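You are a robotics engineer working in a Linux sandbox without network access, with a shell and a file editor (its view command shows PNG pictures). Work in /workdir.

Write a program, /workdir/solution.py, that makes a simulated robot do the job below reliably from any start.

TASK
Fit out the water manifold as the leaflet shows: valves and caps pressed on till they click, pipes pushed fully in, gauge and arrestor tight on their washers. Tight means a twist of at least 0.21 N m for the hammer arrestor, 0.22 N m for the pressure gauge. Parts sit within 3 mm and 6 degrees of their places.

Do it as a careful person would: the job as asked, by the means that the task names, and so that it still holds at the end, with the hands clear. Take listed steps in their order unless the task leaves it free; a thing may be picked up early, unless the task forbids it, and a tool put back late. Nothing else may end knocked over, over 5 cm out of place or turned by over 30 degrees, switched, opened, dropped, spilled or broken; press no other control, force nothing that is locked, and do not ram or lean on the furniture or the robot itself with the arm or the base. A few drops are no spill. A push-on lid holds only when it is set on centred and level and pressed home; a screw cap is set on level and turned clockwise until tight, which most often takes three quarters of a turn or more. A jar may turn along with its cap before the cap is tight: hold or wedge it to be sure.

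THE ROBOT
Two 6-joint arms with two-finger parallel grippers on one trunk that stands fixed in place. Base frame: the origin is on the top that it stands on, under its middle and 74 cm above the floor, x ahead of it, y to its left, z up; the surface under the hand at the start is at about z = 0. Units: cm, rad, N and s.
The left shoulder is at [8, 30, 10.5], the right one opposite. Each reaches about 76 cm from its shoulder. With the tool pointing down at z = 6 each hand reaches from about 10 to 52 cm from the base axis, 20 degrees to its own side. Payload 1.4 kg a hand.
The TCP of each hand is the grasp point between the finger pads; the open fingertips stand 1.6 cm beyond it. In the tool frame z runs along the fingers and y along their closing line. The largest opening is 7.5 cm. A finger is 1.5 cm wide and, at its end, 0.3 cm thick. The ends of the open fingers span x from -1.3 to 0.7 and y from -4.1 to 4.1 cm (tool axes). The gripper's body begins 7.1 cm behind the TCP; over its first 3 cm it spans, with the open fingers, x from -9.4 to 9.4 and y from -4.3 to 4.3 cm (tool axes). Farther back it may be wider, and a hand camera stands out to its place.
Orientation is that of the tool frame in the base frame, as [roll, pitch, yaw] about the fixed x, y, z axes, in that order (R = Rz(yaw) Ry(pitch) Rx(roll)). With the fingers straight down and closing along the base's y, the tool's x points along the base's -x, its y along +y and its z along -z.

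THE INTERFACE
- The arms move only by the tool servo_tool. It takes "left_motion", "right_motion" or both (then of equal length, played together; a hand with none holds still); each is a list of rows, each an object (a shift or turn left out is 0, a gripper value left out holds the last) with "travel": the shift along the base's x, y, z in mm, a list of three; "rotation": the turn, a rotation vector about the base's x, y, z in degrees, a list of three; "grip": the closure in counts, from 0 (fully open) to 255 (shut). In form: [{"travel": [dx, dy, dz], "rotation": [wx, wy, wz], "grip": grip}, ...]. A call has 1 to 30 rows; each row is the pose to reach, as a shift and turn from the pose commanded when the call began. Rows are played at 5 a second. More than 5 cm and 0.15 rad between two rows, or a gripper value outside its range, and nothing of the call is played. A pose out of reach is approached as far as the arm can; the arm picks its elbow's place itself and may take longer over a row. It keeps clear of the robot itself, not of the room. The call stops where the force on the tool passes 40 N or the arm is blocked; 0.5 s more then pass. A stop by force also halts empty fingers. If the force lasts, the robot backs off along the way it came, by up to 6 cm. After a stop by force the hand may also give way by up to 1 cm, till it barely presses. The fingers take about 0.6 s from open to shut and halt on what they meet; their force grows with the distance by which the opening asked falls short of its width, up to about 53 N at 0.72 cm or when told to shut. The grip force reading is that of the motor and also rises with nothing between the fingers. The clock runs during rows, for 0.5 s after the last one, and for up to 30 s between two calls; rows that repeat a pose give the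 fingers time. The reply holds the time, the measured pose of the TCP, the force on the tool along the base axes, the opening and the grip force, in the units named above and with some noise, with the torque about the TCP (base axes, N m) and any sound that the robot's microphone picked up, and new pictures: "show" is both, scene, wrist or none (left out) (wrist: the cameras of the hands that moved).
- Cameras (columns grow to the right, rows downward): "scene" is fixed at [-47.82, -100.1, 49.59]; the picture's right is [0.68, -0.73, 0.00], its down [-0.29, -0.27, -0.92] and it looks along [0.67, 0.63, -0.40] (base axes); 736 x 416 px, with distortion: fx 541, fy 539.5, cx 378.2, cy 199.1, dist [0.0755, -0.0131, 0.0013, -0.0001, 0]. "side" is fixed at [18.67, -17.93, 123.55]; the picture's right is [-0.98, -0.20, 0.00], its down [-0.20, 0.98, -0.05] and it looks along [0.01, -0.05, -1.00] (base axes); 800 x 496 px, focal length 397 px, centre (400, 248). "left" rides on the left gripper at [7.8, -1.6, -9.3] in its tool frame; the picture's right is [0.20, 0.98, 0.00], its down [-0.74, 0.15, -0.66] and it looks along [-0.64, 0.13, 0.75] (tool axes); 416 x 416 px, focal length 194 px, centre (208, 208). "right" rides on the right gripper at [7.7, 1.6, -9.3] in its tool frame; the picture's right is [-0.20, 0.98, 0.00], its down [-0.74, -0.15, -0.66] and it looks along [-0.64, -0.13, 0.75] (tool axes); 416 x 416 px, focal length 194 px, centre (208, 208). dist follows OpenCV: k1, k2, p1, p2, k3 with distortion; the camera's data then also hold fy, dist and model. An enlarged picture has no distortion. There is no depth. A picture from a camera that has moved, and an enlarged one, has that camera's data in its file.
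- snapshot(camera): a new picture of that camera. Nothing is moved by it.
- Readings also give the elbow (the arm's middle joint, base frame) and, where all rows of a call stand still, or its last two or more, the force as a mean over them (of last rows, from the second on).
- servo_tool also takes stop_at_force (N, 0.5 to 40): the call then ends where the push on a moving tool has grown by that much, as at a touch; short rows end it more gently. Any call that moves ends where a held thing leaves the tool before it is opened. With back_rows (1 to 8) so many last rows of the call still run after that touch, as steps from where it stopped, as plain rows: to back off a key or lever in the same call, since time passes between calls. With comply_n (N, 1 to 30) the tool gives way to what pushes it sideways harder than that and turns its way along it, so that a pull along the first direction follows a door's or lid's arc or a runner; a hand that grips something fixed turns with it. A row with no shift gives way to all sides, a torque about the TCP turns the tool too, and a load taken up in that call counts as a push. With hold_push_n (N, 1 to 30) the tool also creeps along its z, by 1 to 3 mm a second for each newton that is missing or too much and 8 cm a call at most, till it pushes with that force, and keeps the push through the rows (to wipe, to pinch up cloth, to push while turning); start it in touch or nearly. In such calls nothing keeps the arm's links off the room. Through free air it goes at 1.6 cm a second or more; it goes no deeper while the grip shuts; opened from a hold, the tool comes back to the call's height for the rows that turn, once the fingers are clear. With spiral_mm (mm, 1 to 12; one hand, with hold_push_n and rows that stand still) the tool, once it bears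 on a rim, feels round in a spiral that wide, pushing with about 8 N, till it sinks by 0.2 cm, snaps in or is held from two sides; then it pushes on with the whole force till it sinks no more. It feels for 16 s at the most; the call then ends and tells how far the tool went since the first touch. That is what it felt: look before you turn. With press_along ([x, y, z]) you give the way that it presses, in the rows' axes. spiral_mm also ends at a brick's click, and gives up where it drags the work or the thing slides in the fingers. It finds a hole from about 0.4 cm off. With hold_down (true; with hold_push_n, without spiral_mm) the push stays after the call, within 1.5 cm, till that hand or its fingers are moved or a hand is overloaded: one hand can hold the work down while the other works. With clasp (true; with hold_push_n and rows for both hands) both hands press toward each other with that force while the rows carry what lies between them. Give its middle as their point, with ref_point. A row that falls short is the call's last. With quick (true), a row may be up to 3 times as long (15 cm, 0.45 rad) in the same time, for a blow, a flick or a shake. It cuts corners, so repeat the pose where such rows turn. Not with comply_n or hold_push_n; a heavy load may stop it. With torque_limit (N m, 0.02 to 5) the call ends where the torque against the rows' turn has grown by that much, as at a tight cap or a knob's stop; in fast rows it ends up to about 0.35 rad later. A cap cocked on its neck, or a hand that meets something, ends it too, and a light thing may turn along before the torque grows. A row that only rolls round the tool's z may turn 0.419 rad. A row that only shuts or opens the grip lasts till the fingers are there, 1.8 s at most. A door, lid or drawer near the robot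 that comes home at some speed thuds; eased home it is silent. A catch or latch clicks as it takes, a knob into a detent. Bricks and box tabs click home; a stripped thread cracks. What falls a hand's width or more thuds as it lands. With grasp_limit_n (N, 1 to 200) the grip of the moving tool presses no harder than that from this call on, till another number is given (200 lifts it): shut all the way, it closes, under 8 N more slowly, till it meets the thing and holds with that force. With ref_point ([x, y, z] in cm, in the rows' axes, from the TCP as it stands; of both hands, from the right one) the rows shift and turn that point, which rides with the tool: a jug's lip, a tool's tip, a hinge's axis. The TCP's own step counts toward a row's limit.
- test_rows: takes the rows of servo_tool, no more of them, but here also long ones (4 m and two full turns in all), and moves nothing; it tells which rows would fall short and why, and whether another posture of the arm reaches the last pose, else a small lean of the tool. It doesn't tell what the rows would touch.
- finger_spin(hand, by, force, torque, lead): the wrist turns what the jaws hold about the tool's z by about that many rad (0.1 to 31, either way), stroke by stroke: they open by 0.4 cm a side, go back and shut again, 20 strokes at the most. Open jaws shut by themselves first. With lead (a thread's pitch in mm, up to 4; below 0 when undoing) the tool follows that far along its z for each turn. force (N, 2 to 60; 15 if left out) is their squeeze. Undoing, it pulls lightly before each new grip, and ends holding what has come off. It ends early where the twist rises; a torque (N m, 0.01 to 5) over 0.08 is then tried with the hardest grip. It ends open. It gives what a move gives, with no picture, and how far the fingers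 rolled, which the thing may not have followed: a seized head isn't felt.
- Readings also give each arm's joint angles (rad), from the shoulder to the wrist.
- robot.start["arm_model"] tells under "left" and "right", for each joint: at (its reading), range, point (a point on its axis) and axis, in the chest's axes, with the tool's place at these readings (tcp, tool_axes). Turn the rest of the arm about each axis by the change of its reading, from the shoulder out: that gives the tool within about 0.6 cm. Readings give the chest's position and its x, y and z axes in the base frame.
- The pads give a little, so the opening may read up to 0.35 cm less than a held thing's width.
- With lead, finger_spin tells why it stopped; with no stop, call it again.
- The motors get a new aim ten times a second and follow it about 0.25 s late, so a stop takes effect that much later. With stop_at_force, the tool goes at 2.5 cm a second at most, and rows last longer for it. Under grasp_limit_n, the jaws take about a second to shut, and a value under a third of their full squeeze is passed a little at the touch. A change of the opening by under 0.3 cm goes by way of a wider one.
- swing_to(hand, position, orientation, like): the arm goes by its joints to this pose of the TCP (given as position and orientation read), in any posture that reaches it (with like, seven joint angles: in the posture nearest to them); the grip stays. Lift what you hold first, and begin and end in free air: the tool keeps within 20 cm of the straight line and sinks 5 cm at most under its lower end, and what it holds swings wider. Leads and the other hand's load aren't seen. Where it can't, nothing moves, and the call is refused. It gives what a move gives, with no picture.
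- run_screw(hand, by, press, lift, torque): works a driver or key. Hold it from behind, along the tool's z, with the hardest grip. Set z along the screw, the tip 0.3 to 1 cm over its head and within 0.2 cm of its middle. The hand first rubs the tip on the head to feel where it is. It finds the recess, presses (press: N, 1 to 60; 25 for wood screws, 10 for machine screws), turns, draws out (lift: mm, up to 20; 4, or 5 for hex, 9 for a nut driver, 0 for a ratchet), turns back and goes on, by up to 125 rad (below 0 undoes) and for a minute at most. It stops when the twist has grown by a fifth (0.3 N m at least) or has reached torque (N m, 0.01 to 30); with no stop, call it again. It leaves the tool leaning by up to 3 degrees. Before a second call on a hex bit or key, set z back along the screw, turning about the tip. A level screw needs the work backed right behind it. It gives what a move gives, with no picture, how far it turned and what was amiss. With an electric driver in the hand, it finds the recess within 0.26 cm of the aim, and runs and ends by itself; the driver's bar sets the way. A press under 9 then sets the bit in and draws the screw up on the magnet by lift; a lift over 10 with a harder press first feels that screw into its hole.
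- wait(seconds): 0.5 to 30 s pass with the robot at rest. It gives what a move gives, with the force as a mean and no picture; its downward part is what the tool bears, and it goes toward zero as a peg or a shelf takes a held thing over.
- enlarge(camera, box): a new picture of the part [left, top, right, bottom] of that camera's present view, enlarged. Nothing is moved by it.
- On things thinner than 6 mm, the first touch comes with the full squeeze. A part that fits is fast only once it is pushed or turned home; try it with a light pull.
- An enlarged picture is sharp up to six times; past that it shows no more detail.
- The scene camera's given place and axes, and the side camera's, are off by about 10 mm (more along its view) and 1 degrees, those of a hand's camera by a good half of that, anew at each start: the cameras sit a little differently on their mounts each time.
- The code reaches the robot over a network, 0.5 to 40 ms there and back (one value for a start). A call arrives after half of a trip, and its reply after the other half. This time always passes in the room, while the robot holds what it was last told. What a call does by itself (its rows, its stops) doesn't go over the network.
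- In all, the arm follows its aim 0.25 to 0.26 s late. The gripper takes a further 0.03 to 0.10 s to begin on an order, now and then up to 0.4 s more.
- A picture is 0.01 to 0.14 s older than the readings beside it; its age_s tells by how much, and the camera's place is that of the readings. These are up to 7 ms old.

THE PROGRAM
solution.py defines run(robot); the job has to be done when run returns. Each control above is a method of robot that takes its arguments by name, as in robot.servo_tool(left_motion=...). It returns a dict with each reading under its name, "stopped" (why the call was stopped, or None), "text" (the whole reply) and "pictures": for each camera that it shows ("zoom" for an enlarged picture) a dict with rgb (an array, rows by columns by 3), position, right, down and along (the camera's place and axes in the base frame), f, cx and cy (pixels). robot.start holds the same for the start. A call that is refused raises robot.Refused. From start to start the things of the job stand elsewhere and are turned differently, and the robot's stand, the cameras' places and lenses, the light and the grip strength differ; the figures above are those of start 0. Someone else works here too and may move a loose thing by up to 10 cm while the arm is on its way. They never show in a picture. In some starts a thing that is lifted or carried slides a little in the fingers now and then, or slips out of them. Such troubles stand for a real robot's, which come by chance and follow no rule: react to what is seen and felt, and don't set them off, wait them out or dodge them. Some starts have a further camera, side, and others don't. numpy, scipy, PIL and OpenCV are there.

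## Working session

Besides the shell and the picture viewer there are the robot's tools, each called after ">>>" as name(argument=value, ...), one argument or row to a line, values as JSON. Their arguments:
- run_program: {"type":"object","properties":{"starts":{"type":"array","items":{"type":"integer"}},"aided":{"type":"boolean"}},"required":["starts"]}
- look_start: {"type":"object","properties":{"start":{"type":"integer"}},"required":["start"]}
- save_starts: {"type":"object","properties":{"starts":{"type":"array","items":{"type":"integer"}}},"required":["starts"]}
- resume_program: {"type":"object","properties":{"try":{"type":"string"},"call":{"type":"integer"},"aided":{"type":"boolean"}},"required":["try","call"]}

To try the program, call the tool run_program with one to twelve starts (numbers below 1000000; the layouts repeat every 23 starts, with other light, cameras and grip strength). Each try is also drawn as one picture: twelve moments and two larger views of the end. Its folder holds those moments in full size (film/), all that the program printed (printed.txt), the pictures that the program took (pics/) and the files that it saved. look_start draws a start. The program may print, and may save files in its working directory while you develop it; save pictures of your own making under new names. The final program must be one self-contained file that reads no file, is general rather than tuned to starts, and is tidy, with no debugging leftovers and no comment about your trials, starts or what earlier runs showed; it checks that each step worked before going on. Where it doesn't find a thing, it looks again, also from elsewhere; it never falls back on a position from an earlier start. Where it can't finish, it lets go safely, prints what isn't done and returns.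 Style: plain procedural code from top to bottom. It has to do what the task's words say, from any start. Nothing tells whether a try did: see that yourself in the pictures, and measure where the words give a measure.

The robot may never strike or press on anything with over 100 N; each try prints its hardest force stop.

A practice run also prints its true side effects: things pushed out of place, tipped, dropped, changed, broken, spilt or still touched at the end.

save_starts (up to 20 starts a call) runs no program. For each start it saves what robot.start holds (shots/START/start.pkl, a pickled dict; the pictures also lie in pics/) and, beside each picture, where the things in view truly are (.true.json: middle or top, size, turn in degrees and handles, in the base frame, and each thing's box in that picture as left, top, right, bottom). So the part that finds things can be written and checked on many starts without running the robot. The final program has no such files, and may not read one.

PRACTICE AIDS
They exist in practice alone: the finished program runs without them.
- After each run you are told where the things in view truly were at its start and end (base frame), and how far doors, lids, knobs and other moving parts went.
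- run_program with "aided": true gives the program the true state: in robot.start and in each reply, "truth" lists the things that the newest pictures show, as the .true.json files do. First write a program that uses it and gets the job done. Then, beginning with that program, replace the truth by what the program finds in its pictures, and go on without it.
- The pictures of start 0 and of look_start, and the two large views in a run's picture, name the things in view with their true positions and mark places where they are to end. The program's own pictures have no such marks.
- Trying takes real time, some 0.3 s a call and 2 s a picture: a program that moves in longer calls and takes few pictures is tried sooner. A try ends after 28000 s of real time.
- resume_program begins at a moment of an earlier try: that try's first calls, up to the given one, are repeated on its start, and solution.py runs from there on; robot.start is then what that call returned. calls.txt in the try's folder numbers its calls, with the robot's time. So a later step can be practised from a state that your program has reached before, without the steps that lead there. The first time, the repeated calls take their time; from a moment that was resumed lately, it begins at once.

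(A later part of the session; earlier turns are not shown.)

```bash
cd /workdir && cat src/60_plan.py src/65_grasp.py
```

```text
# ---------------------------------------------------------------- keeping clear of things

def beads(one, other, radius):
    """A row of balls (x, y, z, radius) between two points."""
    count = int(norm(np.subtract(other, one)) / max(radius, 0.5)) + 2
    return np.linspace((*one, radius), (*other, radius), count)


def moved(pose, balls):
    return np.c_[apply(pose, balls[:, :3]), balls[:, 3]]


def finger_balls():
    rows = []
    for z in (1.45, 1.0, 0.5, 0, -0.6, -1.3, -2.1, -3, -4, -5, -6.2):
        radius = np.interp(-z, (-1.45, 1.37, 5.2, 6.2), (0.15, 0.4, 1.25, 1.5))
        back = np.interp(-z, (-1.45, 1.37, 6.2), (-1.0, -3.2, -9.4))
        rows.append(beads((back + radius, radius, z), (0.75 - radius, radius, z), radius))
    return np.vstack(rows)


FINGER_BALLS = finger_balls()
HAND_BALLS = np.vstack([beads((x, -3.2, -8.7), (x, 3.2, -8.7), 2.2) for x in (-7.8, -5.5, -3.2, -0.9)]
                       + [beads((-4.4, 0, -12), (-4.4, 0, -19), 3.8), beads((-2, 0, -14), (8, 0, -12), 1.8)])
LINK_BALLS = {1: beads((0, 0, 15), (0, 0, 26.4), 4.6), 2: beads((-6, 0, 2), (-6, 0, 24.5), 4.8),
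              3: np.vstack([beads((0, 0, 0), (7, 0, 3), 4.0), beads((4, 0, 7.4), (7.5, 0, 7.4), 4.4)])}


def hand_balls(arm, width):
    finger = FINGER_BALLS + (0, width / 2, 0, 0)
    return np.vstack([finger, finger * (1, -1, 1, 1), HAND_BALLS, (8.5, -1.6 * arm["side"], -10.4, 2.3)])


def arm_balls(arm, path, width, load=None):
    """The balls that the arm, its hand and its load fill along a joint path."""
    hand = hand_balls(arm, width)
    if load:
        points = apply(load["held"], SHAPES[load["kind"]]["edges"][:60, :3])
        hand = np.vstack([hand, np.c_[points, np.full(len(points), 0.05)]])
    path = np.atleast_2d(path)
    frames, stand = chain(path + arm["trim"][6:12]), nudge(arm["stand"], arm["trim"][:6])
    return np.vstack([moved(tool, hand) for tool in tool_at(arm, path)]
                     + [moved(stand @ frame, balls) for link, balls in LINK_BALLS.items() for frame in frames[link]])


def clearance(balls, things, enough=2.0):
    """The least distance from the balls to the things, if that is under enough."""
    least = enough
    for thing in things:
        model = SHAPES[thing["kind"]]
        local = moved(inv(thing["pose"]), balls)
        outside = np.maximum(model["low"] - local[:, :3], local[:, :3] - model["high"]).max(1)
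        local = local[outside - local[:, 3] < least]
        for piece in model["pieces"] if len(local) else ():
            beyond = abs(apply(inv(piece["frame"]), local[:, :3])) - piece["half"]
            flat = beyond[:, :2] + piece["corner"]
            both = np.c_[norm(flat.clip(0), axis=1) + flat.max(1).clip(max=0) - piece["corner"], beyond[:, Z]]
            least = min(least, (norm(both.clip(0), axis=1) + both.max(1).clip(max=0) - local[:, 3]).min())
    return least


def headroom(balls):
    return (balls[:, Z] - balls[:, 3]).min()


def around(job, arm, *but):
    """All that an arm can meet, except what is in a hand and the things named."""
    base = nudge(arm["stand"], arm["trim"][:6]) @ inv(arm["foot"])
    body = [("mast", SAME)] + [("foot", each["foot"]) for each in job["arms"]]
    for other in job["arms"]:
        if other is not arm:
            frames = other["foot"] @ chain(other["joints"])
            body += [("upper arm", frames[1]), ("forearm", frames[2]), ("hand", frames[-1])]
    left_out = [id(thing) for thing in (*but, arm["load"])]
    return ([thing for thing in job["fixtures"] + job["parts"] if id(thing) not in left_out]
            + [{"kind": kind, "pose": base @ pose} for kind, pose in body])


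def free_room(job, arm, path, floor=0.0):
    balls = arm_balls(arm, path, arm["width"], arm["load"])
    return min(clearance(balls, around(job, arm)), headroom(balls) - floor, elbow_room(arm, path) + 1.5)


def find_route(job, arm, goal):
    """A joint path to the goal that passes well over everything, or None."""
    start = arm["joints"]
    ends = [min(free_room(job, arm, end), 2.0) - 0.15 for end in (start, goal)]

    def clear(one, other, room, floor=0.0):
        count = int(2.5 * row_count([one, (one + other) / 2, other]).sum()) + 3
        return leeway(other) > -0.05 and free_room(job, arm, np.linspace(one, other, count), floor) >= room

    def perches(end, room):
        raised = [eased(arm, at(z=rise) @ tool_at(arm, end), 1.4) for rise in (3, 6, 10, 15, 23)]
        folded = [np.r_[end[0], -0.5, 1.6, 1.0, 0.0, end[5]], np.r_[end[0], 0.0, 1.2, 0.8, 0.0, end[5]]]
        return [end] + [perch for perch in raised + folded if leeway(perch) > 0 and clear(end, perch, room)]

    routes = [[one, other] for one, other in itertools.product(perches(start, ends[0]), perches(goal, ends[1]))]
    routes.sort(key=lambda route: row_count([start, *route, goal]).sum())
    far = norm(gap(tool_at(arm, start), tool_at(arm, goal))[3:5]) > 5
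    for room, floor in ((1.85, 8.0 * far), (min(ends), 0.0)):
        for one, other in routes:
            if clear(one, other, room, floor):
                return [one, other, goal]
    return None


def travel(job, arm, goal):
    """Take an arm to a posture, once the other arm is out of the way. Tells whether it got there."""
    for mover in sorted(job["arms"], key=lambda each: each is arm):
        target = goal if mover is arm else tucked(mover, -1.2)
        if mover is arm or abs(mover["joints"] - target).max() > 0.2:
            regain(mover)
            route = find_route(job, mover, target) if leeway(target) > -0.02 else None
            log(" travel", mover["name"], target, route and row_count([mover["joints"], *route]))  #D
            arrived = route is not None and follow(mover, route, 0.8 if mover["load"] else 1.0)
            regain(mover)
    return arrived


def viewpoints(job, arm, point, distance, slant=0.2, heading=None):
    """Free postures from which the camera sees a point past the fingers, the handiest first."""
    bearing, lean, roll, far = (grid.ravel() for grid in np.meshgrid(
        np.arange(24) * np.pi / 12, np.arange(0.1, 1.2, 0.17), np.arange(16) * np.pi / 8, (1.0, 1.35)))
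    eyes = at(*point) @ turn(Z, bearing) @ turn(Y, np.pi - lean) @ turn(Z, roll)
    eyes[:, :3, 3] -= eyes[:, :3, Z] * distance * far[:, None]
    joints = joints_for(arm, eyes @ turn(X, -0.45) @ inv(arm["camera"]))
    cost = 4 * abs(lean - slant) + 3 * far + 0.5 * norm(joints - arm["joints"], axis=1)
    if heading is not None:
        cost -= 2 * np.cos(bearing - heading)
    usable = np.flatnonzero(leeway(joints) > 0.04)
    return (joints[k] for k in usable[np.argsort(cost[usable])][:150] if free_room(job, arm, joints[k]) >= 2)


def face(job, arm, point, distance, slant=0.2, heading=None):
    """Bring the camera to bear on a point."""
    choices = itertools.islice(viewpoints(job, arm, point, distance, slant, heading), 5)
    return any(travel(job, arm, joints) for joints in choices)


def elbow_room(arm, path):
    """The least distance of the hand from its own upper arm along a joint path."""
    frames = chain(np.atleast_2d(path))
    balls = np.vstack([moved(pose, hand_balls(arm, 7.5)) for pose in inv(frames[1]) @ frames[-1]])
    return clearance(balls, [{"kind": "upper arm", "pose": SAME}])


def tucked(arm, swing):
    """The drawn-in posture, swung toward the robot's middle; the camera sees the table close by."""
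    return np.array([-arm["side"] * swing, -0.3, 1.87, 1.48, 0.0, 0.0])


def craned(arm, swing):
    """The raised posture, from which the camera sees the table farther out."""
    return np.array([-arm["side"] * swing, 0.05, 1.26, 1.48, 0.0, 0.0])


# ---------------------------------------------------------------- choosing grasps

FLIP = np.array([SAME, turn(Y, np.pi)])
ROUND = all_round(Z, 24)
# The turns that leave a part looking the same.
ALIKE = {"washer": (FLIP[:, None] @ at(z=-0.25) @ ROUND).reshape(-1, 4, 4) + (at(z=0.25) - SAME),
         "pipe": (FLIP[:, None] @ ROUND).reshape(-1, 4, 4), "arrestor": ROUND, "gauge": ROUND, "cap": ROUND,
         "valve": SAME[None], "handle": all_round(Z, 2)}
# Where a part can be pinched: a frame whose y is the closing line, the width there, how far beyond
# the TCP that frame lies, and what it costs to fit the part when held so.
PINCHES = {
    "washer": [(at(z=0.25), 3.2, 1.0, 0), (at(z=0.25), 3.2, 1.3, 1)],
    "arrestor": [(at(z=3.9), 2.77, 0.0, 0), (at(z=4.4), 2.77, 0.5, 1), (at(z=7), 2.77, 0.3, 4)],
    "gauge": [(at(z=3.27), 5.16, 0.2, 0), (at(z=3.27), 5.16, 0.7, 1)],
    "cap": [(at(z=1.7), 2.52, 0.3, 0), (at(z=1.5), 2.52, 0.6, 1)],
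    "valve": [(at(z=z) @ turn(Z, yaw * QUARTER), 2.8, depth, cost)
              for z, yaws, depth, cost in ((3.6, (1, 3), 0.2, 0), (4.4, (1, 3), 0.4, 2), (1.4, (0, 2), 0.4, 9))
              for yaw in yaws],
    "pipe": [(at(z=z), 1.6, 0.95, cost) for z, cost in ((2.2, 0), (1, 1), (0, 2))],
    "handle": [(at(z=1.05), 1.6, 0.8, 0), (at(z=1.05) @ turn(Z, QUARTER), 4.0, 0.8, 3)],
}
# The turns in which a part can be set down on the table on its way.
RESTS = {"washer": [SAME], "arrestor": [SAME], "gauge": [SAME], "cap": [SAME, turn(Y, QUARTER)],
         "valve": [SAME, turn(Y, QUARTER), turn(Y, -QUARTER)], "pipe": [turn(Y, QUARTER)],
         "handle": [SAME, turn(X, QUARTER)]}
HAND_CORNERS = np.array([(0.5, 0, 1.55, 1), (-0.5, 0, 1.55, 1), (-10, 0, -6, 1), (10.5, 0, -9, 1)]).T
SPARE = 1.8


def resting(kind, pose, level=0.0):
    """The pose raised or lowered till the part's lowest point is at that level."""
    return at(z=level - apply(pose, SHAPES[kind]["points"])[:, Z].min()) @ pose


def grasps(arm, kind):
    """The ways to hold a part, each with the tool's pose on it."""
    found = []
    for (frame, width, depth, cost), lean in itertools.product(PINCHES[kind], np.radians(np.arange(-180, 180, 10))):
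        pose = frame @ turn(Y, np.pi + lean) @ at(z=-depth)
        if clearance(moved(pose, hand_balls(arm, width + 0.4)), [{"kind": kind, "pose": SAME}]) > 0.1:
            slant = abs(lean) - 1.3 if kind == "pipe" else lean
            found.append({"arm": arm, "pose": pose, "width": width,
                          "cost": cost + 10 * slant ** 2 if abs(slant) < 0.9 else np.inf})
    return found


def free_spots(job, part):
    """Bare places on the table that are handy for the one arm, for the other and for both."""
    spots = np.array(list(itertools.product(np.arange(-22, 15, 3.0), np.arange(-45, 46, 3.0), [1.0], [0.0])))
    things = around(job, job["arms"][0], part)
    room = np.array([clearance(spot[None], things, 9.0) for spot in spots])
    reach = np.array([abs(norm(spots[:, :2] - arm["stand"][:2, 3], axis=1) - 32) for arm in job["arms"]])
    chosen = []
    for awkward in (*reach, reach.max(0), reach.max(0)):
        taken = [norm(spots - spot, axis=1) < 8 for spot in chosen]
        best = np.argmax(room - (awkward / 7) ** 2 - 99 * np.any([room < 4.5, *taken], axis=0))
        chosen.append(spots[best])
    return [at(*spot[:2]) for spot in chosen]


def crowding(job, part, place, grasp, joints, slack=0.0):
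    """What it costs that the open hand, coming down to this grasp, passes close to other things."""
    arm = grasp["arm"]
    balls = arm_balls(arm, joints, grasp["width"] + SPARE)
    if headroom(balls) < -0.05 - 2 * slack or elbow_room(arm, joints) < -slack:
        return np.inf
    balls = np.vstack([balls, moved(at(z=2), balls), moved(at(z=5), balls)])
    if place is not None:
        balls = np.vstack([balls, moved(place, np.c_[SHAPES[part["kind"]]["edges"][:60, :3], np.full(60, 0.5)])])
    rooms = np.array([clearance(balls, [thing], 1.0) for thing in around(job, arm, part)])
    return np.inf if rooms.min() < -0.1 - slack else 8 * ((1 - rooms) ** 2).sum() + 100 * (0.1 - rooms).clip(0).sum()


def plan(job, part, goal, stopovers):
    """The first move on the cheapest way to take a part to its goal, perhaps by way of the stopovers.

    A stage is a pose of the part; a hold is one grasp of it at one stage. Gives the move and the cost.
    """
    kind = part["kind"]
    stages = np.array([part["pose"], goal, *stopovers])
    ways = [grasp for arm in job["arms"] for grasp in grasps(arm, kind)]
    places = (stages[:, None] @ ALIKE[kind]).reshape(-1, 4, 4)
    stage_of = np.repeat(np.arange(len(stages)), len(ALIKE[kind]))
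    right_way = (stage_of != 1) | (places[:, :3, Z] @ goal[:3, Z] > 0)
    backs = np.where(stage_of[:, None, None] == 1, at(*(FITS[kind][1] + 0.7) * goal[:3, Z]), at(z=2.5))
    holds = []
    for number, grasp in enumerate(ways):
        tools = places @ grasp["pose"]
        slope = abs(tools[:, Z, Y])
        fair = np.flatnonzero(right_way & (slope < 0.28) & (tools[:, Z, Z] < -0.2)
                              & ((tools[:, Z] @ HAND_CORNERS).min(1) > -0.1))
        joints = joints_for(grasp["arm"], tools[fair])
        backed = joints_for(grasp["arm"], backs[fair] @ tools[fair])
        slack = np.minimum(leeway(joints), leeway(backed) + 0.03)
        cost = 30 * (0.25 - slack).clip(0) ** 2 + 4 * (1 + tools[fair, Z, Z]) + 10 * slope[fair]
        if kind in THREADED:
            cost += (stage_of[fair] == 1) * 40 / (0.1 + ((stage_of[fair] == 1) & (slack > 0.04)).sum())
        for tool in job["setbacks"]:
            cost += 6 * np.exp(-((tools[fair] - tool) ** 2 @ [3, 3, 3, 0.05]).sum(1))
        holds.append(np.c_[fair, np.full(len(fair), number), cost + 0.1 * abs(joints[:, 5]), joints, backed][slack > 0.04])
    holds = np.vstack(holds)
    place, way, cost = holds[:, 0].astype(int), holds[:, 1].astype(int), holds[:, 2]
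    stage, checked = stage_of[place], set()

    def cheapest(values, groups, count):
        least = np.full(count, np.inf)
        np.minimum.at(least, groups, values)
        return least

    while len(checked) < 1500:
        puts = [np.where(stage == 1, cost + np.array([grasp["cost"] for grasp in ways])[way], np.inf)]
        takes = [cost + cheapest(puts[0], way, len(ways))[way]]
        for _ in range(3 if len(stopovers) else 0):
            puts.append(np.where(stage > 1, cost + 6 + cheapest(takes[-1], stage, len(stages))[stage], np.inf))
            takes.append(cost + cheapest(puts[-1], way, len(ways))[way])
        totals = [np.min(take[stage == 0], initial=np.inf) for take in takes]
        if min(totals) == np.inf:
            break
        steps, here = [], 0
        for level in range(np.argmin(totals), -1, -1):
            steps.append(np.argmin(np.where(stage == here, takes[level], np.inf)))
            steps.append(np.argmin(np.where(way == way[steps[-1]], puts[level], np.inf)))
            here = stage[steps[-1]]
        if checked.issuperset(steps):
            grasp = ways[way[steps[0]]]
            log("plan", kind, len(holds), len(checked), totals, grasp["arm"]["name"], cost[steps], holds[steps, 3:9].ravel())  #D
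            return dict(grasp, start=places[place[steps[0]]], end=places[place[steps[1]]],
                        final=len(steps) == 2), min(totals)
        for k in set(steps) - checked:
            cost[k] += crowding(job, part, places[place[k]] if stage[k] > 1 else None, ways[way[k]],
                                holds[k, 3:].reshape(2, 6)[:1 + (stage[k] == 1)])
            checked.add(k)
    return None, np.inf


def next_move(job, parts, goal):
    """Which of these parts to take, and how: straight to the goal or, if that is awkward, to a better place first."""
    choices = [(None, None, np.inf)]
    for part in parts:
        part["pose"] = resting(part["kind"], part["pose"], max(heights(part).min(), 0))
        choices.append((part, *plan(job, part, goal, [])))
    for part in parts if min(choice[2] for choice in choices) > 16 else []:
        kind = part["kind"]
        stopovers = [resting(kind, spot @ yaw @ rest) for spot in free_spots(job, part) for rest in RESTS[kind]
                     for yaw in all_round(Z, 1 if len(ALIKE[kind]) > 2 and rest[Z, Z] > 0.9 else 8)]
        choices.append((part, *plan(job, part, goal, stopovers)))
    return min(choices, key=lambda choice: choice[2])[:2]
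```

```bash
cd /workdir && cat src/68_recognise.py src/75_survey.py
```

```text
# ---------------------------------------------------------------- recognising the parts

KINDS = {"white": ["gauge"], "copper": ["arrestor"], "green": ["washer"], "red": ["pipe", "handle"],
         "blue": ["pipe", "handle"], "brass": ["valve"], "black": ["cap", "gauge"]}
# The turns in which a part comes to rest on a level top.
LIES = {"washer": [SAME], "arrestor": [SAME, *ROUND @ turn(Y, QUARTER)],
        "gauge": [*FLIP, *ROUND @ turn(Y, 1.15), *ROUND @ turn(Y, QUARTER)], "cap": [SAME, *ROUND[:12] @ turn(Y, QUARTER)],
        "valve": [*ROUND, *ROUND @ turn(Y, QUARTER), *ROUND @ turn(Y, -QUARTER)],
        "pipe": ROUND[:12] @ turn(Y, QUARTER), "handle": ROUND[:12]}
ANYHOW = np.array([nudge(SAME, np.r_[spin, 0, 0, 0]) for spin in Rotation.random(400, 0).as_rotvec()])
ON_A_TOP = np.array([0.02, 0.02, 0.3, 1.0, 1.0, 0.4])
TUMBLED = np.array([0.3, 0.3, 0.3, 1.5, 1.5, 2.0])
CLOSELY = (16, 10, 6, 4, 3, 3)


def middle(part):
    return apply(part["pose"], SHAPES[part["kind"]]["middle"])


def span(part):
    return 2 * SHAPES[part["kind"]]["size"] + 5


def heights(part):
    return apply(part["pose"], SHAPES[part["kind"]]["points"])[:, Z]


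def standing_in(job, view, *but):
    """The parts that may show in a view."""
    return [part for part in job["parts"] if all(part is not other for other in but)
            and abs(pixels(view, apply(inv(view["eye"]), middle(part))) - len(view["rgb"]) / 2).max() < 400]


def forget(job, part):
    job["parts"] = [other for other in job["parts"] if other is not part]


def unspun(kind, pose, like):
    """Of the poses in which a part looks the same, the one most like the given pose."""
    pose = nearest(pose @ ALIKE[kind], like)
    relative = inv(pose) @ like
    spin = np.arctan2(relative[1, 0] - relative[0, 1], relative[0, 0] + relative[1, 1])
    return pose @ turn(Z, spin * (len(ALIKE[kind]) > 2))


def merit(painted, drawn):
    """What each pixel is worth as a sign of the paint that is drawn there."""
    return np.select([(painted == UNSEEN) | (drawn == UNSEEN) | (drawn == CODE["wood"]), painted == drawn,
                      painted == CODE["wood"]], [0.0, 1.0, -1.0], -0.3).astype(np.float32)


def colour_match(view, painted, part):
    """How well a part's colours agree with the picture (-1 to 1), the share of it in sight, and its pixels."""
    drawn = silhouette(view, [part])
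    worth = merit(painted, drawn)
    spots = pixels(view, apply(inv(view["eye"]) @ part["pose"], SHAPES[part["kind"]]["edges"][:60, :3]))
    framed = ((spots > 0) & (spots < len(drawn))).all(1).mean()
    seen = np.count_nonzero(worth)
    return worth.sum() / (seen + 1), framed * seen / (np.count_nonzero(merit(drawn, drawn)) + 1), worth.sum()


def place_by_colour(view, painted, part):
    """Shift a part on its level to where its colours best match the picture. Gives how well they do."""
    small = dict(view, rgb=painted[2::4, 2::4], f=view["f"] / 4, centre=(view["centre"] - 2) / 4)
    drawn = silhouette(small, [part])
    left, top, wide, high = cv2.boundingRect(np.uint8(drawn != UNSEEN))
    if not wide:
        return 0.0
    local = apply(inv(view["eye"]), middle(part))
    reach = int(min(4 * small["f"] / max(local[Z], 1), 40))
    window = np.pad(small["rgb"], reach, constant_values=UNSEEN)[top:top + high + 2 * reach, left:left + wide + 2 * reach]
    drawn = drawn[top:top + high, left:left + wide]
    totals = sum(cv2.matchTemplate(merit(window, code), np.float32(drawn == code), cv2.TM_CCORR)
                 for code in set(drawn.flat) - {UNSEEN})
    _, best, _, shift = cv2.minMaxLoc(totals)
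    target = on_level(small, pixels(small, local) + shift - reach, middle(part)[Z])
    part["pose"] = at(*target - middle(part)) @ part["pose"]
    return best


def recognise(job, arm, view, point, paint, tumbled=False):
    """The part that a patch of paint near a point belongs to, or None."""
    painted = paints(view, around(job, arm))
    screens = hand_in(view) + [MANIFOLD] + standing_in(job, view)
    raised = paint == "green" or (abs(point[:2]) < SHAPES["manifold"]["high"][:2]).all()
    guesses = [{"kind": kind, "colour": paint if paint in ("red", "blue") else "", "fitted": False,
                "pose": resting(kind, at(*point) @ lie @ at(*-SHAPES[kind]["middle"]), 1.5 * raised)}
               for kind in KINDS[paint] for lie in (ANYHOW if tumbled else LIES[kind])]
    totals = np.array([place_by_colour(view, painted, guess) for guess in guesses])
    found = []
    for part in (guesses[k] for k in np.argsort(-totals)[:12 if tumbled else 6] if totals[k] > 0.7 * totals.max() > 20):
        pose, score, _ = fit([(view, part["kind"], SAME, screens)], part["pose"], TUMBLED if tumbled else ON_A_TOP,
                             CLOSELY, middle(part), 250)
        part["pose"] = unspun(part["kind"], pose, part["pose"])
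        agreement, share, total = colour_match(view, painted, part)
        if score > 0.28 and agreement > 0.35 and share > 0.55:
            found.append((score + total / (16 * totals.max()), part))
        log("    guess", view["id"], paint, part["kind"], score, agreement, share, total / 16, part["pose"][:3, 3], part["pose"][:3, Z], part["pose"][:2, X]) if not found or found[-1][1] is part and found[-1][0] == max(f[0] for f in found) else 0  #D
    return max(found, key=lambda pair: pair[0])[1] if found else None


def look_round(job, arm, target=None, tumbled=None):
    """Bring the list of parts up to date with what the camera sees from where it is."""
    view = photograph(arm)
    take_fix(arm, view, standing_in(job, view))
    for part in job["parts"]:
        if not part["fitted"] and part is not target and norm(middle(part) - view["eye"][:3, 3]) < 45:
            agreement, share, _ = colour_match(view, paints(view, around(job, arm, part)), part)
            if share > 0.7 and agreement < -0.1:
                log(" gone", part["kind"], part["pose"][:3, 3], view["id"], agreement)  #D
                forget(job, part)
    for paint in (paint for paint, kinds in KINDS.items() if tumbled in kinds or not tumbled):
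        tried = []
        while points := [point for point in patches(view, paints(view, around(job, arm)), paint)
                         if norm(point - view["eye"][:3, 3]) < (35 if target or tumbled else 75)
                         and all(norm(point - other) > 2 for other in tried)][:6 - len(tried)]:
            tried.append(points[0])
            close = photograph(arm, points[0], 17)
            part = recognise(job, arm, close, points[0], paint, tumbled)
            mark("rec%04d" % close["id"], (dict(job, arms=[dict(a, reply=0, fixes=[]) for a in job["arms"]]), arm["name"], points[0], paint))  #D
            if part:
                log(" found", part["colour"], part["kind"], part["pose"][:3, 3], close["id"])  #D
                mark("fit%04d" % close["id"], (close["eye"], part["kind"], part["pose"]))  #D
                job["parts"].append(part)


# ---------------------------------------------------------------- finding the manifold and the leaflet

ALONG = np.arange(-25, 25.1)
MANIFOLD_PROBES = np.array(probe_grid("white", [-3.5], ALONG[abs(abs(ALONG) - 12.8) > 4.6], 1.53)
                           + probe_grid("copper", [0], ALONG[abs(abs(ALONG) - 11) < 9], 3.6)
                           + probe_grid("red", [-4, -3], range(9, 18), 1.53)
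                           + probe_grid("blue", [-4, -3], range(-17, -8), 1.53))


def find_manifold(arm, view):
    """Seek the manifold by its labels in one view, and calibrate the arm by it. Tells whether it showed."""
    painted, eye = paints(view, []), view["eye"][:3, 3]
    guesses = [SAME] if arm["fixes"] else []
    for end, paint in ((1, "red"), (-1, "blue")):
        for label in patches(view, painted, paint):
            poses = np.vstack([at(*eye + far * (label - eye)) @ all_round(Z, 120) @ at(3.5, -end * 12.8, -1.5)
                               for far in np.arange(0.85, 1.16, 0.05)])
            alike = likeness(view, poses, MANIFOLD_PROBES)
            guesses += [poses[k] for k in np.argsort(-alike)[:2] if alike[k] > 8]
    best = 0.35, None
    for guess in guesses:
        points = outline(view, "manifold", guess, hand_in(view), 600)[0]
        if len(points) > 450:
            pose, score, _ = fit([(view, "manifold", SAME, hand_in(view))], guess, np.repeat([0.08, 2], 3),
                                 (20, 16, 12, 8, 8, 5, 3), points.mean(0), 300)
            best = max(best, (score, pose), key=lambda found: found[0])
    if best[1] is None:
        return False
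    into_world = inv(best[1])
    view["eye"] = into_world @ view["eye"]
    if not arm["fixes"]:
        stand = into_world @ arm["stand"]
        arm["stand"] = at(*stand[:2, 3]) @ turn(Z, np.arctan2(stand[Y, X], stand[X, X]))
    return take_fix(arm, view, [])


def find_leaflet(job, views):
    """Find the leaflet's stand behind the manifold. The arms keep in front of its top edge."""
    across = np.linspace(-20.3, 20.3, 9)
    probes = np.array([(*apply(LEAFLET_SLANT, (0, y, z)), CODE["white"]) for y in across for z in (0.8, 4, 10, 18)]
                      + probe_grid("wood", [-1], across, 0) + probe_grid("wood", [0, 2, 4], [-22.5, 22.5], 0))
    spots = np.array([at(x, y) for x in np.arange(8, 45, 1.5) for y in range(-50, 51, 2)])
    poses = (spots[:, None] @ turn(Z, np.radians(np.arange(-40, 41, 5)))).reshape(-1, 4, 4)
    rough = poses[np.argmax(sum(likeness(view, poses, probes) for view in views))]
    pose, score, _ = fit([(view, "leaflet", SAME, hand_in(view)) for view in views], rough,
                         [0.001, 0.001, 0.1, 2, 2, 0.01], (12, 8, 6, 6), most=100)
    log("leaflet", score, pose[:2, 3], np.degrees(np.arctan2(pose[1, 0], pose[0, 0])))  #D
    job["fixtures"] += [{"kind": "leaflet", "pose": pose}, {"kind": "backdrop", "pose": at(pose[X, 3] + 15)}]
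    return score > 0.3


def get_bearings(job):
    """Calibrate both arms on the manifold and find what stands in their way. Tells whether that worked."""
    views = []
    for arm in job["arms"]:
        follow(arm, [craned(arm, 0), tucked(arm, 0)])
        if not any(follow(arm, [tucked(arm, swing)]) and find_fingers(arm) for swing in (0, -0.6, 0.6, -1.2)):
            return False
    for arm in job["arms"]:
        own = []
        for posture in [craned(arm, swing) for swing in (-0.4, 0.2, 0.8, 1.4)] + [tucked(arm, 1.4 - 0.7 * k) for k in range(4)]:
            follow(arm, [posture])
            own.append(photograph(arm))
        follow(arm, [tucked(arm, -1.2)])
        arm["table"] = np.median([tones(view)[:150] for view in own[1:-1]], axis=(0, 1, 2))
        for seeking in (True, False):
            for view in own:
                view.update(table=arm["table"], eye=tool_at(arm, view["joints"], view["way"]) @ arm["camera"])
                if seeking:
                    find_manifold(arm, view)
        views += own if arm["fixes"] else []
    job["arms"].sort(key=lambda arm: -len(arm["fixes"]))
    first, second = job["arms"]
    if not views or not find_leaflet(job, views):
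        return False
    second.update(stand=nudge(first["stand"], first["trim"][:6]) @ inv(first["foot"]) @ second["foot"],
                  trim=np.zeros(len(TRIM_SPREAD)), fixes=[])
    for arm in (second, first):
        for y, heading, distance in ((14, 0, 34), (-14, 0, 34), (-12, 1.5, 26), (-15, -1.5, 26), (12, -1.5, 26), (15, 1.5, 26)):
            y = np.clip(y, arm["stand"][Y, 3] - 50, arm["stand"][Y, 3] + 50)
            if face(job, arm, (0, y, 4), distance, 0.5, heading):
                find_manifold(arm, photograph(arm))
    return all(len(arm["fixes"]) > 1 for arm in job["arms"])


def loose(job, kind, colour):
    return [part for part in job["parts"] if (part["kind"], part["colour"], part["fitted"]) == (kind, colour, False)]


def sweep(job, wanted, offset=0.0):
    """Look over the table with one arm after the other till all the wanted parts are known."""
    for arm in job["arms"]:
        swings = np.array([1.5, 0.75, 0, -0.75, -1.5]) + offset
        for posture in [craned(arm, swing) for swing in swings] + [tucked(arm, swing) for swing in swings[::-1]]:
            if all(len(loose(job, *name)) >= wanted.count(name) for name in wanted):
                return
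            if travel(job, arm, posture):
                look_round(job, arm)
```

```bash
cd /workdir && cat src/78_handle.py src/80_mount.py src/90_job.py
```

```text
# ---------------------------------------------------------------- picking up and setting down

IN_HAND = np.array([0.03, 0.15, 0.06, 0.35, 0.06, 0.35])


def check_place(job, arm, part, spread=ON_A_TOP):
    """Look closely at a part and correct its pose. Tells whether it is there."""
    view = photograph(arm, middle(part), span(part))
    painted = paints(view, around(job, arm, part))
    sights = [(view, part["kind"], SAME, hand_in(view) + [MANIFOLD] + standing_in(job, view, part))]
    shifted = dict(part)
    place_by_colour(view, painted, shifted)
    pose, score, _ = max((fit(sights, guess["pose"], spread, CLOSELY, middle(guess)) for guess in (part, shifted)),
                         key=lambda found: found[1])
    pose = unspun(part["kind"], pose, part["pose"])
    agreement = colour_match(view, painted, dict(part, pose=pose))[0]
    log(" check_place", part["kind"], view["id"], score, agreement, gap(part["pose"], pose) * ([57.3] * 3 + [1] * 3), pose[:3, 3])  #D
    mark("fit%04d" % view["id"], (view["eye"], part["kind"], pose))  #D
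    if score < 0.22 or agreement < 0:
        return False
    part["pose"] = pose
    return True


def holding(arm):
    return arm["load"] is not None and arm["width"] > 0.25


def check_hold(arm):
    """Measure how the part sits between the fingers, where it may have slid. Tells whether it is there."""
    if not holding(arm):
        return False
    part = arm["load"]
    part["pose"] = tool_now(arm) @ part["held"]
    view = dict(photograph(arm, middle(part), span(part)), eye=arm["camera"])
    sights = [(view, part["kind"], SAME, hand_in(view))]
    fits = [fit(sights, part["held"], IN_HAND, CLOSELY, np.zeros(3))]
    if fits[0][1] < 0.42:
        fits += [fit(sights, at(x, 0, z) @ turn(Y, swing) @ part["held"], IN_HAND, CLOSELY, np.zeros(3), 250)
                 for x, z, swing in itertools.product((-0.5, 0, 0.5), (-0.4, 0.6), (-0.3, 0, 0.3))]
    held, score, _ = max(fits, key=lambda found: found[1] + 0.03 * (found is fits[0]))
    held = unspun(part["kind"], held, part["held"])
    log(" check_hold", part["kind"], view["id"], fits[0][1], score, gap(part["held"], held) * ([57.3] * 3 + [1] * 3), held[:3, 3], arm["width"])  #D
    mark("fit%04d" % view["id"], (view["eye"], part["kind"], held))  #D
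    if score < 0.2:
        return False
    part["held"], part["pose"] = held, tool_now(arm) @ held
    return True


def close_in(job, arm, part, grasp):
    """Lower the open fingers round a part till the picture shows it well between them."""
    over, lead = tool_now(arm)[Z, 3], np.zeros(3)
    for attempt in range(5):
        if not slide(arm, at(*lead) @ part["pose"] @ grasp, 0.3, False) or not check_place(job, arm, part):
            return False
        miss = gap(part["pose"] @ grasp, tool_now(arm))[3:]
        log(" close_in", miss @ tool_now(arm)[:3, :3], arm["force"])  #D
        if (abs(miss @ tool_now(arm)[:3, :3]) < np.array([0.22, 0.3, 0.18]) * (1 + attempt / 4)).all():
            return True
        lead = (lead - 0.7 * miss).clip(-0.5, 0.5)
        if norm(miss) > 0.8:
            slide(arm, at(z=over - tool_now(arm)[Z, 3]) @ tool_now(arm))
            lead = np.zeros(3)
    return False


def pick_up(job, part, move):
    """Take a part from where it lies. Tells whether it is in the hand afterwards."""
    arm, grasp = move["arm"], move["pose"]
    part["pose"], tool = move["start"], move["start"] @ grasp
    above = at(z=heights(part).max() + 3.2 - tool[Z, 3])
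    if not travel(job, arm, eased(arm, above @ tool)):
        job["setbacks"].append(tool)
        return False
    set_jaws(arm, 7.5)
    look_round(job, arm, part)
    if not check_place(job, arm, part):
        forget(job, part)
        look_round(job, arm)
        return False
    joints = joints_for(arm, part["pose"] @ grasp)
    if (norm(gap(tool, part["pose"] @ grasp) * [4, 4, 4, 1, 1, 1]) > 1.5 or leeway(joints) < -0.03
            or crowding(job, part, None, move, joints, 0.4) == np.inf):
        job["setbacks"].append(tool)
        return False
    set_jaws(arm, move["width"] + SPARE)
    if not close_in(job, arm, part, grasp):
        slide(arm, above @ tool_now(arm))
        job["setbacks"].append(tool)
        return False
    held = inv(tool_now(arm)) @ part["pose"]
    set_jaws(arm, 0)
    part["held"], arm["load"] = at(y=-(held @ grasp)[Y, 3]) @ held, part
    if abs(arm["width"] + 0.15 - move["width"]) < 0.5 and slide(arm, at(z=3.5) @ tool_now(arm)) and check_hold(arm):
        return True
    job["setbacks"].append(tool)
    if holding(arm):
        slide(arm, tool, 0.3, False)
    let_go(arm)
    return False


def let_go(arm):
    """Take the strain off the arm, open the fingers and lift them clear of the part."""
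    part = arm["load"]
    part["pose"], arm["load"] = tool_now(arm) @ part["held"], None
    play(arm, [arm["joints"]] * 2)
    set_jaws(arm, arm["width"] + SPARE)
    slide(arm, at(z=heights(part).max() + 3.2 - tool_now(arm)[Z, 3]) @ tool_now(arm))


def set_down(job, arm, place):
    """Stand the held part on the table. Tells whether the hand got there."""
    part = arm["load"]
    if not (travel(job, arm, eased(arm, at(z=3) @ place @ inv(part["held"]))) and check_hold(arm)):
        return False
    slide(arm, at(z=0.3) @ place @ inv(part["held"]), 0.25, False)
    press(arm, at(z=-0.15) @ place @ inv(part["held"]), tool_now(arm)[:3, 3], -1.5 * UP)
    let_go(arm)
    part["pose"] = place
    return True


def put_aside(job, arm):
    """Get rid of a part that cannot be fitted as it is held, as gently as the room allows."""
    part = arm["load"]
    kind = part["kind"]
    if holding(arm):
        lies = sorted(LIES[kind], key=lambda lie: -((lie @ ALIKE[kind])[:, Z, :3] @ part["pose"][Z, :3]).max())
        lie = max(lies[0] @ ALIKE[kind], key=lambda pose: pose[Z, :3] @ part["pose"][Z, :3])
        places = np.array([resting(kind, spot @ yaw @ lie) for spot in free_spots(job, part) for yaw in ROUND])
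        joints = joints_for(arm, at(z=1) @ places @ inv(part["held"]))
        handy = (k for k in np.argsort(-leeway(joints)) if leeway(joints[k]) > 0 and free_room(job, arm, joints[k]) > 0.7)
        if any(set_down(job, arm, places[k]) for k in itertools.islice(handy, 2)):
            return
    if holding(arm):
        spot = min(free_spots(job, part), key=lambda spot: abs(norm(gap(arm["stand"], spot)[3:]) - 30))
        tools = spot @ at(z=10) @ ROUND @ turn(Y, np.pi)
        joints = joints_for(arm, tools)
        travel(job, arm, joints[np.argmax(leeway(joints))])
        part["pose"] = tool_now(arm) @ part["held"]
        slide(arm, at(z=0.3 - min(heights(part).min(), tool_now(arm)[Z, 3] - 1.6)) @ tool_now(arm), 0.25, False)
    let_go(arm)


# ---------------------------------------------------------------- fitting a part

# For each kind: its seat on the manifold or on a valve, how deep it goes on, and the push that takes (N).
FITS = {"washer": (at(z=BOSS_SEAT), 1.73, 1.0), "arrestor": (at(z=6.6), 0.58, 3.0), "gauge": (at(z=6.6), 0.58, 3.0),
        "cap": (at(z=STUB_SEAT), 2.18, 16.0), "valve": (at(z=STUB_SEAT) @ turn(Z, -QUARTER), 2.18, 16.0),
        "pipe": (OUTLET @ at(z=5.9), 2.4, 8.0), "handle": (at(z=5.62), 1.16, 10.0)}
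CLICKING, THREADED = ("cap", "valve"), ("arrestor", "gauge")
TIGHT_LEVEL, THREAD_DROP, TIGHT_TWIST = 5.9, 0.18 / (2 * np.pi), 0.5


def tip_of(part):
    return np.array([0.0, 0.0, SHAPES[part["kind"]]["low"][Z]])


def sight_up(job, arm, goal, free=False):
    """Look at the held part and its place together.

    Gives the goal as the arm reckons places, and where the part's tip is from there; None without the part.
    """
    if not check_hold(arm):
        return None, None
    part = arm["load"]
    tip = apply(part["pose"], tip_of(part))
    view = photograph(arm, tip, 22)
    take_fix(arm, view, standing_in(job, view), free)
    aim = at(*apply(tool_now(arm) @ inv(tool_in(view)), tip) - tip) @ goal
    off = apply(inv(aim) @ tool_now(arm) @ part["held"], tip_of(part)) - tip_of(part)
    log(" SIGHT", part["kind"], off, np.degrees(gap(aim, tool_now(arm) @ part["held"])[:3]), "drift", aim[:3, 3] - goal[:3, 3], arm["force"])  #D
    return aim, off


def enter(job, arm, goal):
    """Start the held part onto its place. Gives the goal as the arm reckons it, or None if it would not go."""
    part = arm["load"]
    depth, lead = FITS[part["kind"]][1], np.zeros(2)
    if not travel(job, arm, eased(arm, at(z=1.8) @ goal @ at(z=depth + 0.7) @ inv(part["held"]))):
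        return None
    aim, off = sight_up(job, arm, goal, True)
    for _ in range(8):
        if aim is None:
            break
        back, rim, inside = (aim @ at(*lead, depth + out) @ inv(part["held"]) for out in (0.7, 0.3, -0.9))
        if leeway(joints_for(arm, np.array([rim, inside]))).min() < -0.04:
            break
        drawn_back = eased(arm, at(*goal[:3, Z] * max(depth + 0.5 - off[Z], 0)) @ tool_now(arm))
        follow(arm, [drawn_back, run_up(arm, at(z=1) @ back, rim, apply(part["held"], tip_of(part)))], 0.4)
        if not follow(arm, [eased(arm, rim), eased(arm, inside)], 0.15, False):
            break
        aim, off = sight_up(job, arm, goal)
        if aim is not None:
            if off[Z] < depth - 0.35 and norm(off[:2]) < 0.3:
                return aim
            lead = (lead - 0.6 * off[:2]).clip(-0.4, 0.4)
    slide(arm, at(z=1) @ at(*2 * goal[:3, Z]) @ tool_now(arm))
    return None


def push_home(job, arm, goal, aim):
    """Press the started part on till it is seen at its full depth and, where it should, has clicked."""
    part = arm["load"]
    for effort in (1.0, 1.3, 1.6, 1.9):
        press(arm, aim @ inv(part["held"]), apply(aim, tip_of(part)), -effort * FITS[part["kind"]][2] * goal[:3, Z])
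        play(arm, [(arm["aim"] + arm["joints"]) / 2, arm["joints"]])
        aim, off = sight_up(job, arm, goal)
        if aim is None:
            return False
        if "snap" in arm["heard"] if part["kind"] in CLICKING else off[Z] < (0.8 if part["kind"] == "washer" else 0.2):
            return True
    return False


def screw_down(job, arm, aim):
    """Turn the held part clockwise, stroke by stroke, till the wrist feels that it is tight."""
    part = arm["load"]
    grasp, arm["load"] = inv(aim) @ tool_now(arm), None
    angles = np.arange(40, -41, -1) * 0.1
    things = around(job, arm, part)
    free = [leeway(joints) > 0.03 and clearance(arm_balls(arm, joints, 7.5), things) > 0.2 and elbow_room(arm, joints) > 0
            for joints in joints_for(arm, aim @ turn(Z, angles) @ grasp)]
    first, last = 40 - np.cumprod(free[39::-1]).sum(), 40 + np.cumprod(free[41:]).sum()
    arm["load"], start, turned, opening = part, 40, 0.0, arm["width"] + 2.6
    for _ in range(45):
        tools = aim @ at(z=max(TIGHT_LEVEL - aim[Z, 3], -turned * THREAD_DROP)) @ turn(Z, angles) @ grasp
        through = follow(arm, joints_for(arm, at(z=-0.25) @ tools[start:last + 1]), 1.0, False, torque_limit=0.3)
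        here = first + np.argmin(norm(joints_for(arm, tools[first:last + 1]) - arm["joints"], axis=1))
        turned += angles[start] - angles[here]
        log(" stroke", first, start, here, last, turned, through, arm["twist"], arm["force"], arm["width"], tool_now(arm)[Z, 3])  #D
        for _ in range(0 if through and abs(arm["twist"]) < 0.3 else 5):
            reply = arm["robot"].servo_tool(**{arm["name"] + "_motion": [{"rotation": [0, 0, -4 * (abs(arm["twist"]) < TIGHT_TWIST)]}] * 3})
            take_reading(arm, reply)
            arm["doubt"][:, 0, 0] = 0.05 ** 2
            log("  twist", arm["twist"], arm["joints"])  #D
            if abs(arm["twist"]) >= TIGHT_TWIST:
                break
        tight = abs(arm["twist"]) >= TIGHT_TWIST
        if not holding(arm):
            return False
        set_jaws(arm, opening)
        if arm["doubt"][0, 0, 0] > 0.02 ** 2:
            arm["aim"] = arm["joints"]
        if tight:
            return True
        follow(arm, joints_for(arm, tools[first:here + 1][::-1]))
        set_jaws(arm, 0)
        start = first
    return False


def in_place(job, arm, part, goal):
    """Look at a part that has been let go. Tells whether it sits at its goal."""
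    view = photograph(arm, apply(goal, SHAPES[part["kind"]]["middle"]), 20)
    part["pose"] = goal
    take_fix(arm, view, standing_in(job, view))
    sights = [(view, part["kind"], SAME, hand_in(view) + [MANIFOLD] + standing_in(job, view, part))]
    spread = np.r_[0.02 + 0.1 * abs(goal[:3, Z]), 0.05 + 0.5 * abs(goal[:3, Z])]
    pose, score, _ = max((fit(sights, goal @ at(z=out), spread, CLOSELY) for out in (0, 0.6, 1.2, 1.8)),
                         key=lambda found: found[1])
    pose = unspun(part["kind"], pose, goal)
    agreement = colour_match(view, paints(view, []), part)[0]
    log(" IN PLACE", part["kind"], view["id"], score, agreement, gap(goal, pose) * ([57.3] * 3 + [1] * 3))  #D
    mark("fit%04d" % view["id"], (view["eye"], part["kind"], pose))  #D
    if part["kind"] == "valve" and score > 0.3:
        part["pose"] = nudge(goal, gap(goal, pose) * [0, 0, 1, 0, 0, 0])
    return agreement > 0.1


def mount(job, arm, goal):
    """Fit the held part at its goal and let go of it. Tells whether it is seen to sit there."""
    part, arm["heard"] = arm["load"], ""
    aim = enter(job, arm, goal)
    if aim is None:
        job["setbacks"].append(goal @ inv(part["held"]))
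        return False
    done = push_home(job, arm, goal, aim)
    if part["kind"] in THREADED:
        done = holding(arm) and screw_down(job, arm, aim)
        goal = at(z=TIGHT_LEVEL - goal[Z, 3]) @ goal
    let_go(arm)
    return done and in_place(job, arm, part, goal)


# ---------------------------------------------------------------- the job

# The leaflet's steps in their order: the kind of part, its colour and its place along the manifold.
VALVES = [("red", STUBS[0]), ("red", STUBS[2]), ("blue", STUBS[3]), ("blue", STUBS[4])]
STEPS = ([("washer", "", BOSS_Y), ("washer", "", -BOSS_Y), ("arrestor", "", BOSS_Y), ("gauge", "", -BOSS_Y),
          ("cap", "", STUBS[1]), ("cap", "", STUBS[5])] + [("valve", "", y) for _, y in VALVES]
         + [(kind, colour, y) for kind in ("pipe", "handle") for colour, y in VALVES])


def search(job, kind, colour, count, near):
    """Look for a missing part from several sides of where it was last known, then all over the table."""
    arm = min(job["arms"], key=lambda each: norm(each["stand"][:3, 3] - near))
    for heading in (0.0, np.pi, QUARTER, -QUARTER):
        if len(loose(job, kind, colour)) < count and face(job, arm, near * [1, 1, 0], 27, 0.35, heading):
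            look_round(job, arm)
            if len(loose(job, kind, colour)) < count:
                look_round(job, arm, tumbled=kind)
    sweep(job, [(kind, colour)] * count, 0.2)


def do_step(job, number):
    """Fit one part, taking it up anew as often as it gets away. Tells whether it sits in its place."""
    kind, colour, y = STEPS[number]
    goal = at(y=y) @ FITS[kind][0]
    for valve in job["parts"]:
        if valve["fitted"] and valve["kind"] == "valve" and abs(valve["pose"][Y, 3] - y) < 1:
            goal = valve["pose"] @ FITS[kind][0]
    for _ in range(14):
        log("STEP", number, kind, colour, y)  #D
        mark("job", (job, number))  #D
        part, move = next_move(job, loose(job, kind, colour), goal)
        if move is None:
            job["parts"] = [part for part in job["parts"] if part["fitted"] or (part["kind"], part["colour"]) != (kind, colour)]
            for offset in (0.0, 0.3):
                sweep(job, [step[:2] for step in STEPS[number:] if step[:2] == (kind, colour)], offset)
            part, move = next_move(job, loose(job, kind, colour), goal)
        if move is None:
            return False
        arm, count = move["arm"], len(loose(job, kind, colour))
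        if pick_up(job, part, move):
            if move["final"]:
                part["fitted"] = mount(job, arm, move["end"])
            elif not set_down(job, arm, move["end"]):
                job["setbacks"].append(move["end"] @ move["pose"])
            if part["fitted"]:
                return True
            if arm["load"]:
                put_aside(job, arm)
        if not check_place(job, arm, part):
            forget(job, part)
            search(job, kind, colour, count, middle(part))
    return False


def run(robot):
    job = {"arms": [new_arm(robot, "right"), new_arm(robot, "left")], "fixtures": [MANIFOLD], "parts": [], "setbacks": []}
    done = 0
    if get_bearings(job):
        sweep(job, [step[:2] for step in STEPS])
        while done < len(STEPS) and do_step(job, done):
            done += 1
        travel(job, job["arms"][0], tucked(job["arms"][0], -1.2))
    for kind, colour, y in STEPS[done:]:
        print(f"Not done: the {colour} {kind} at {y:+.1f} cm along the manifold.".replace("  ", " "))
```

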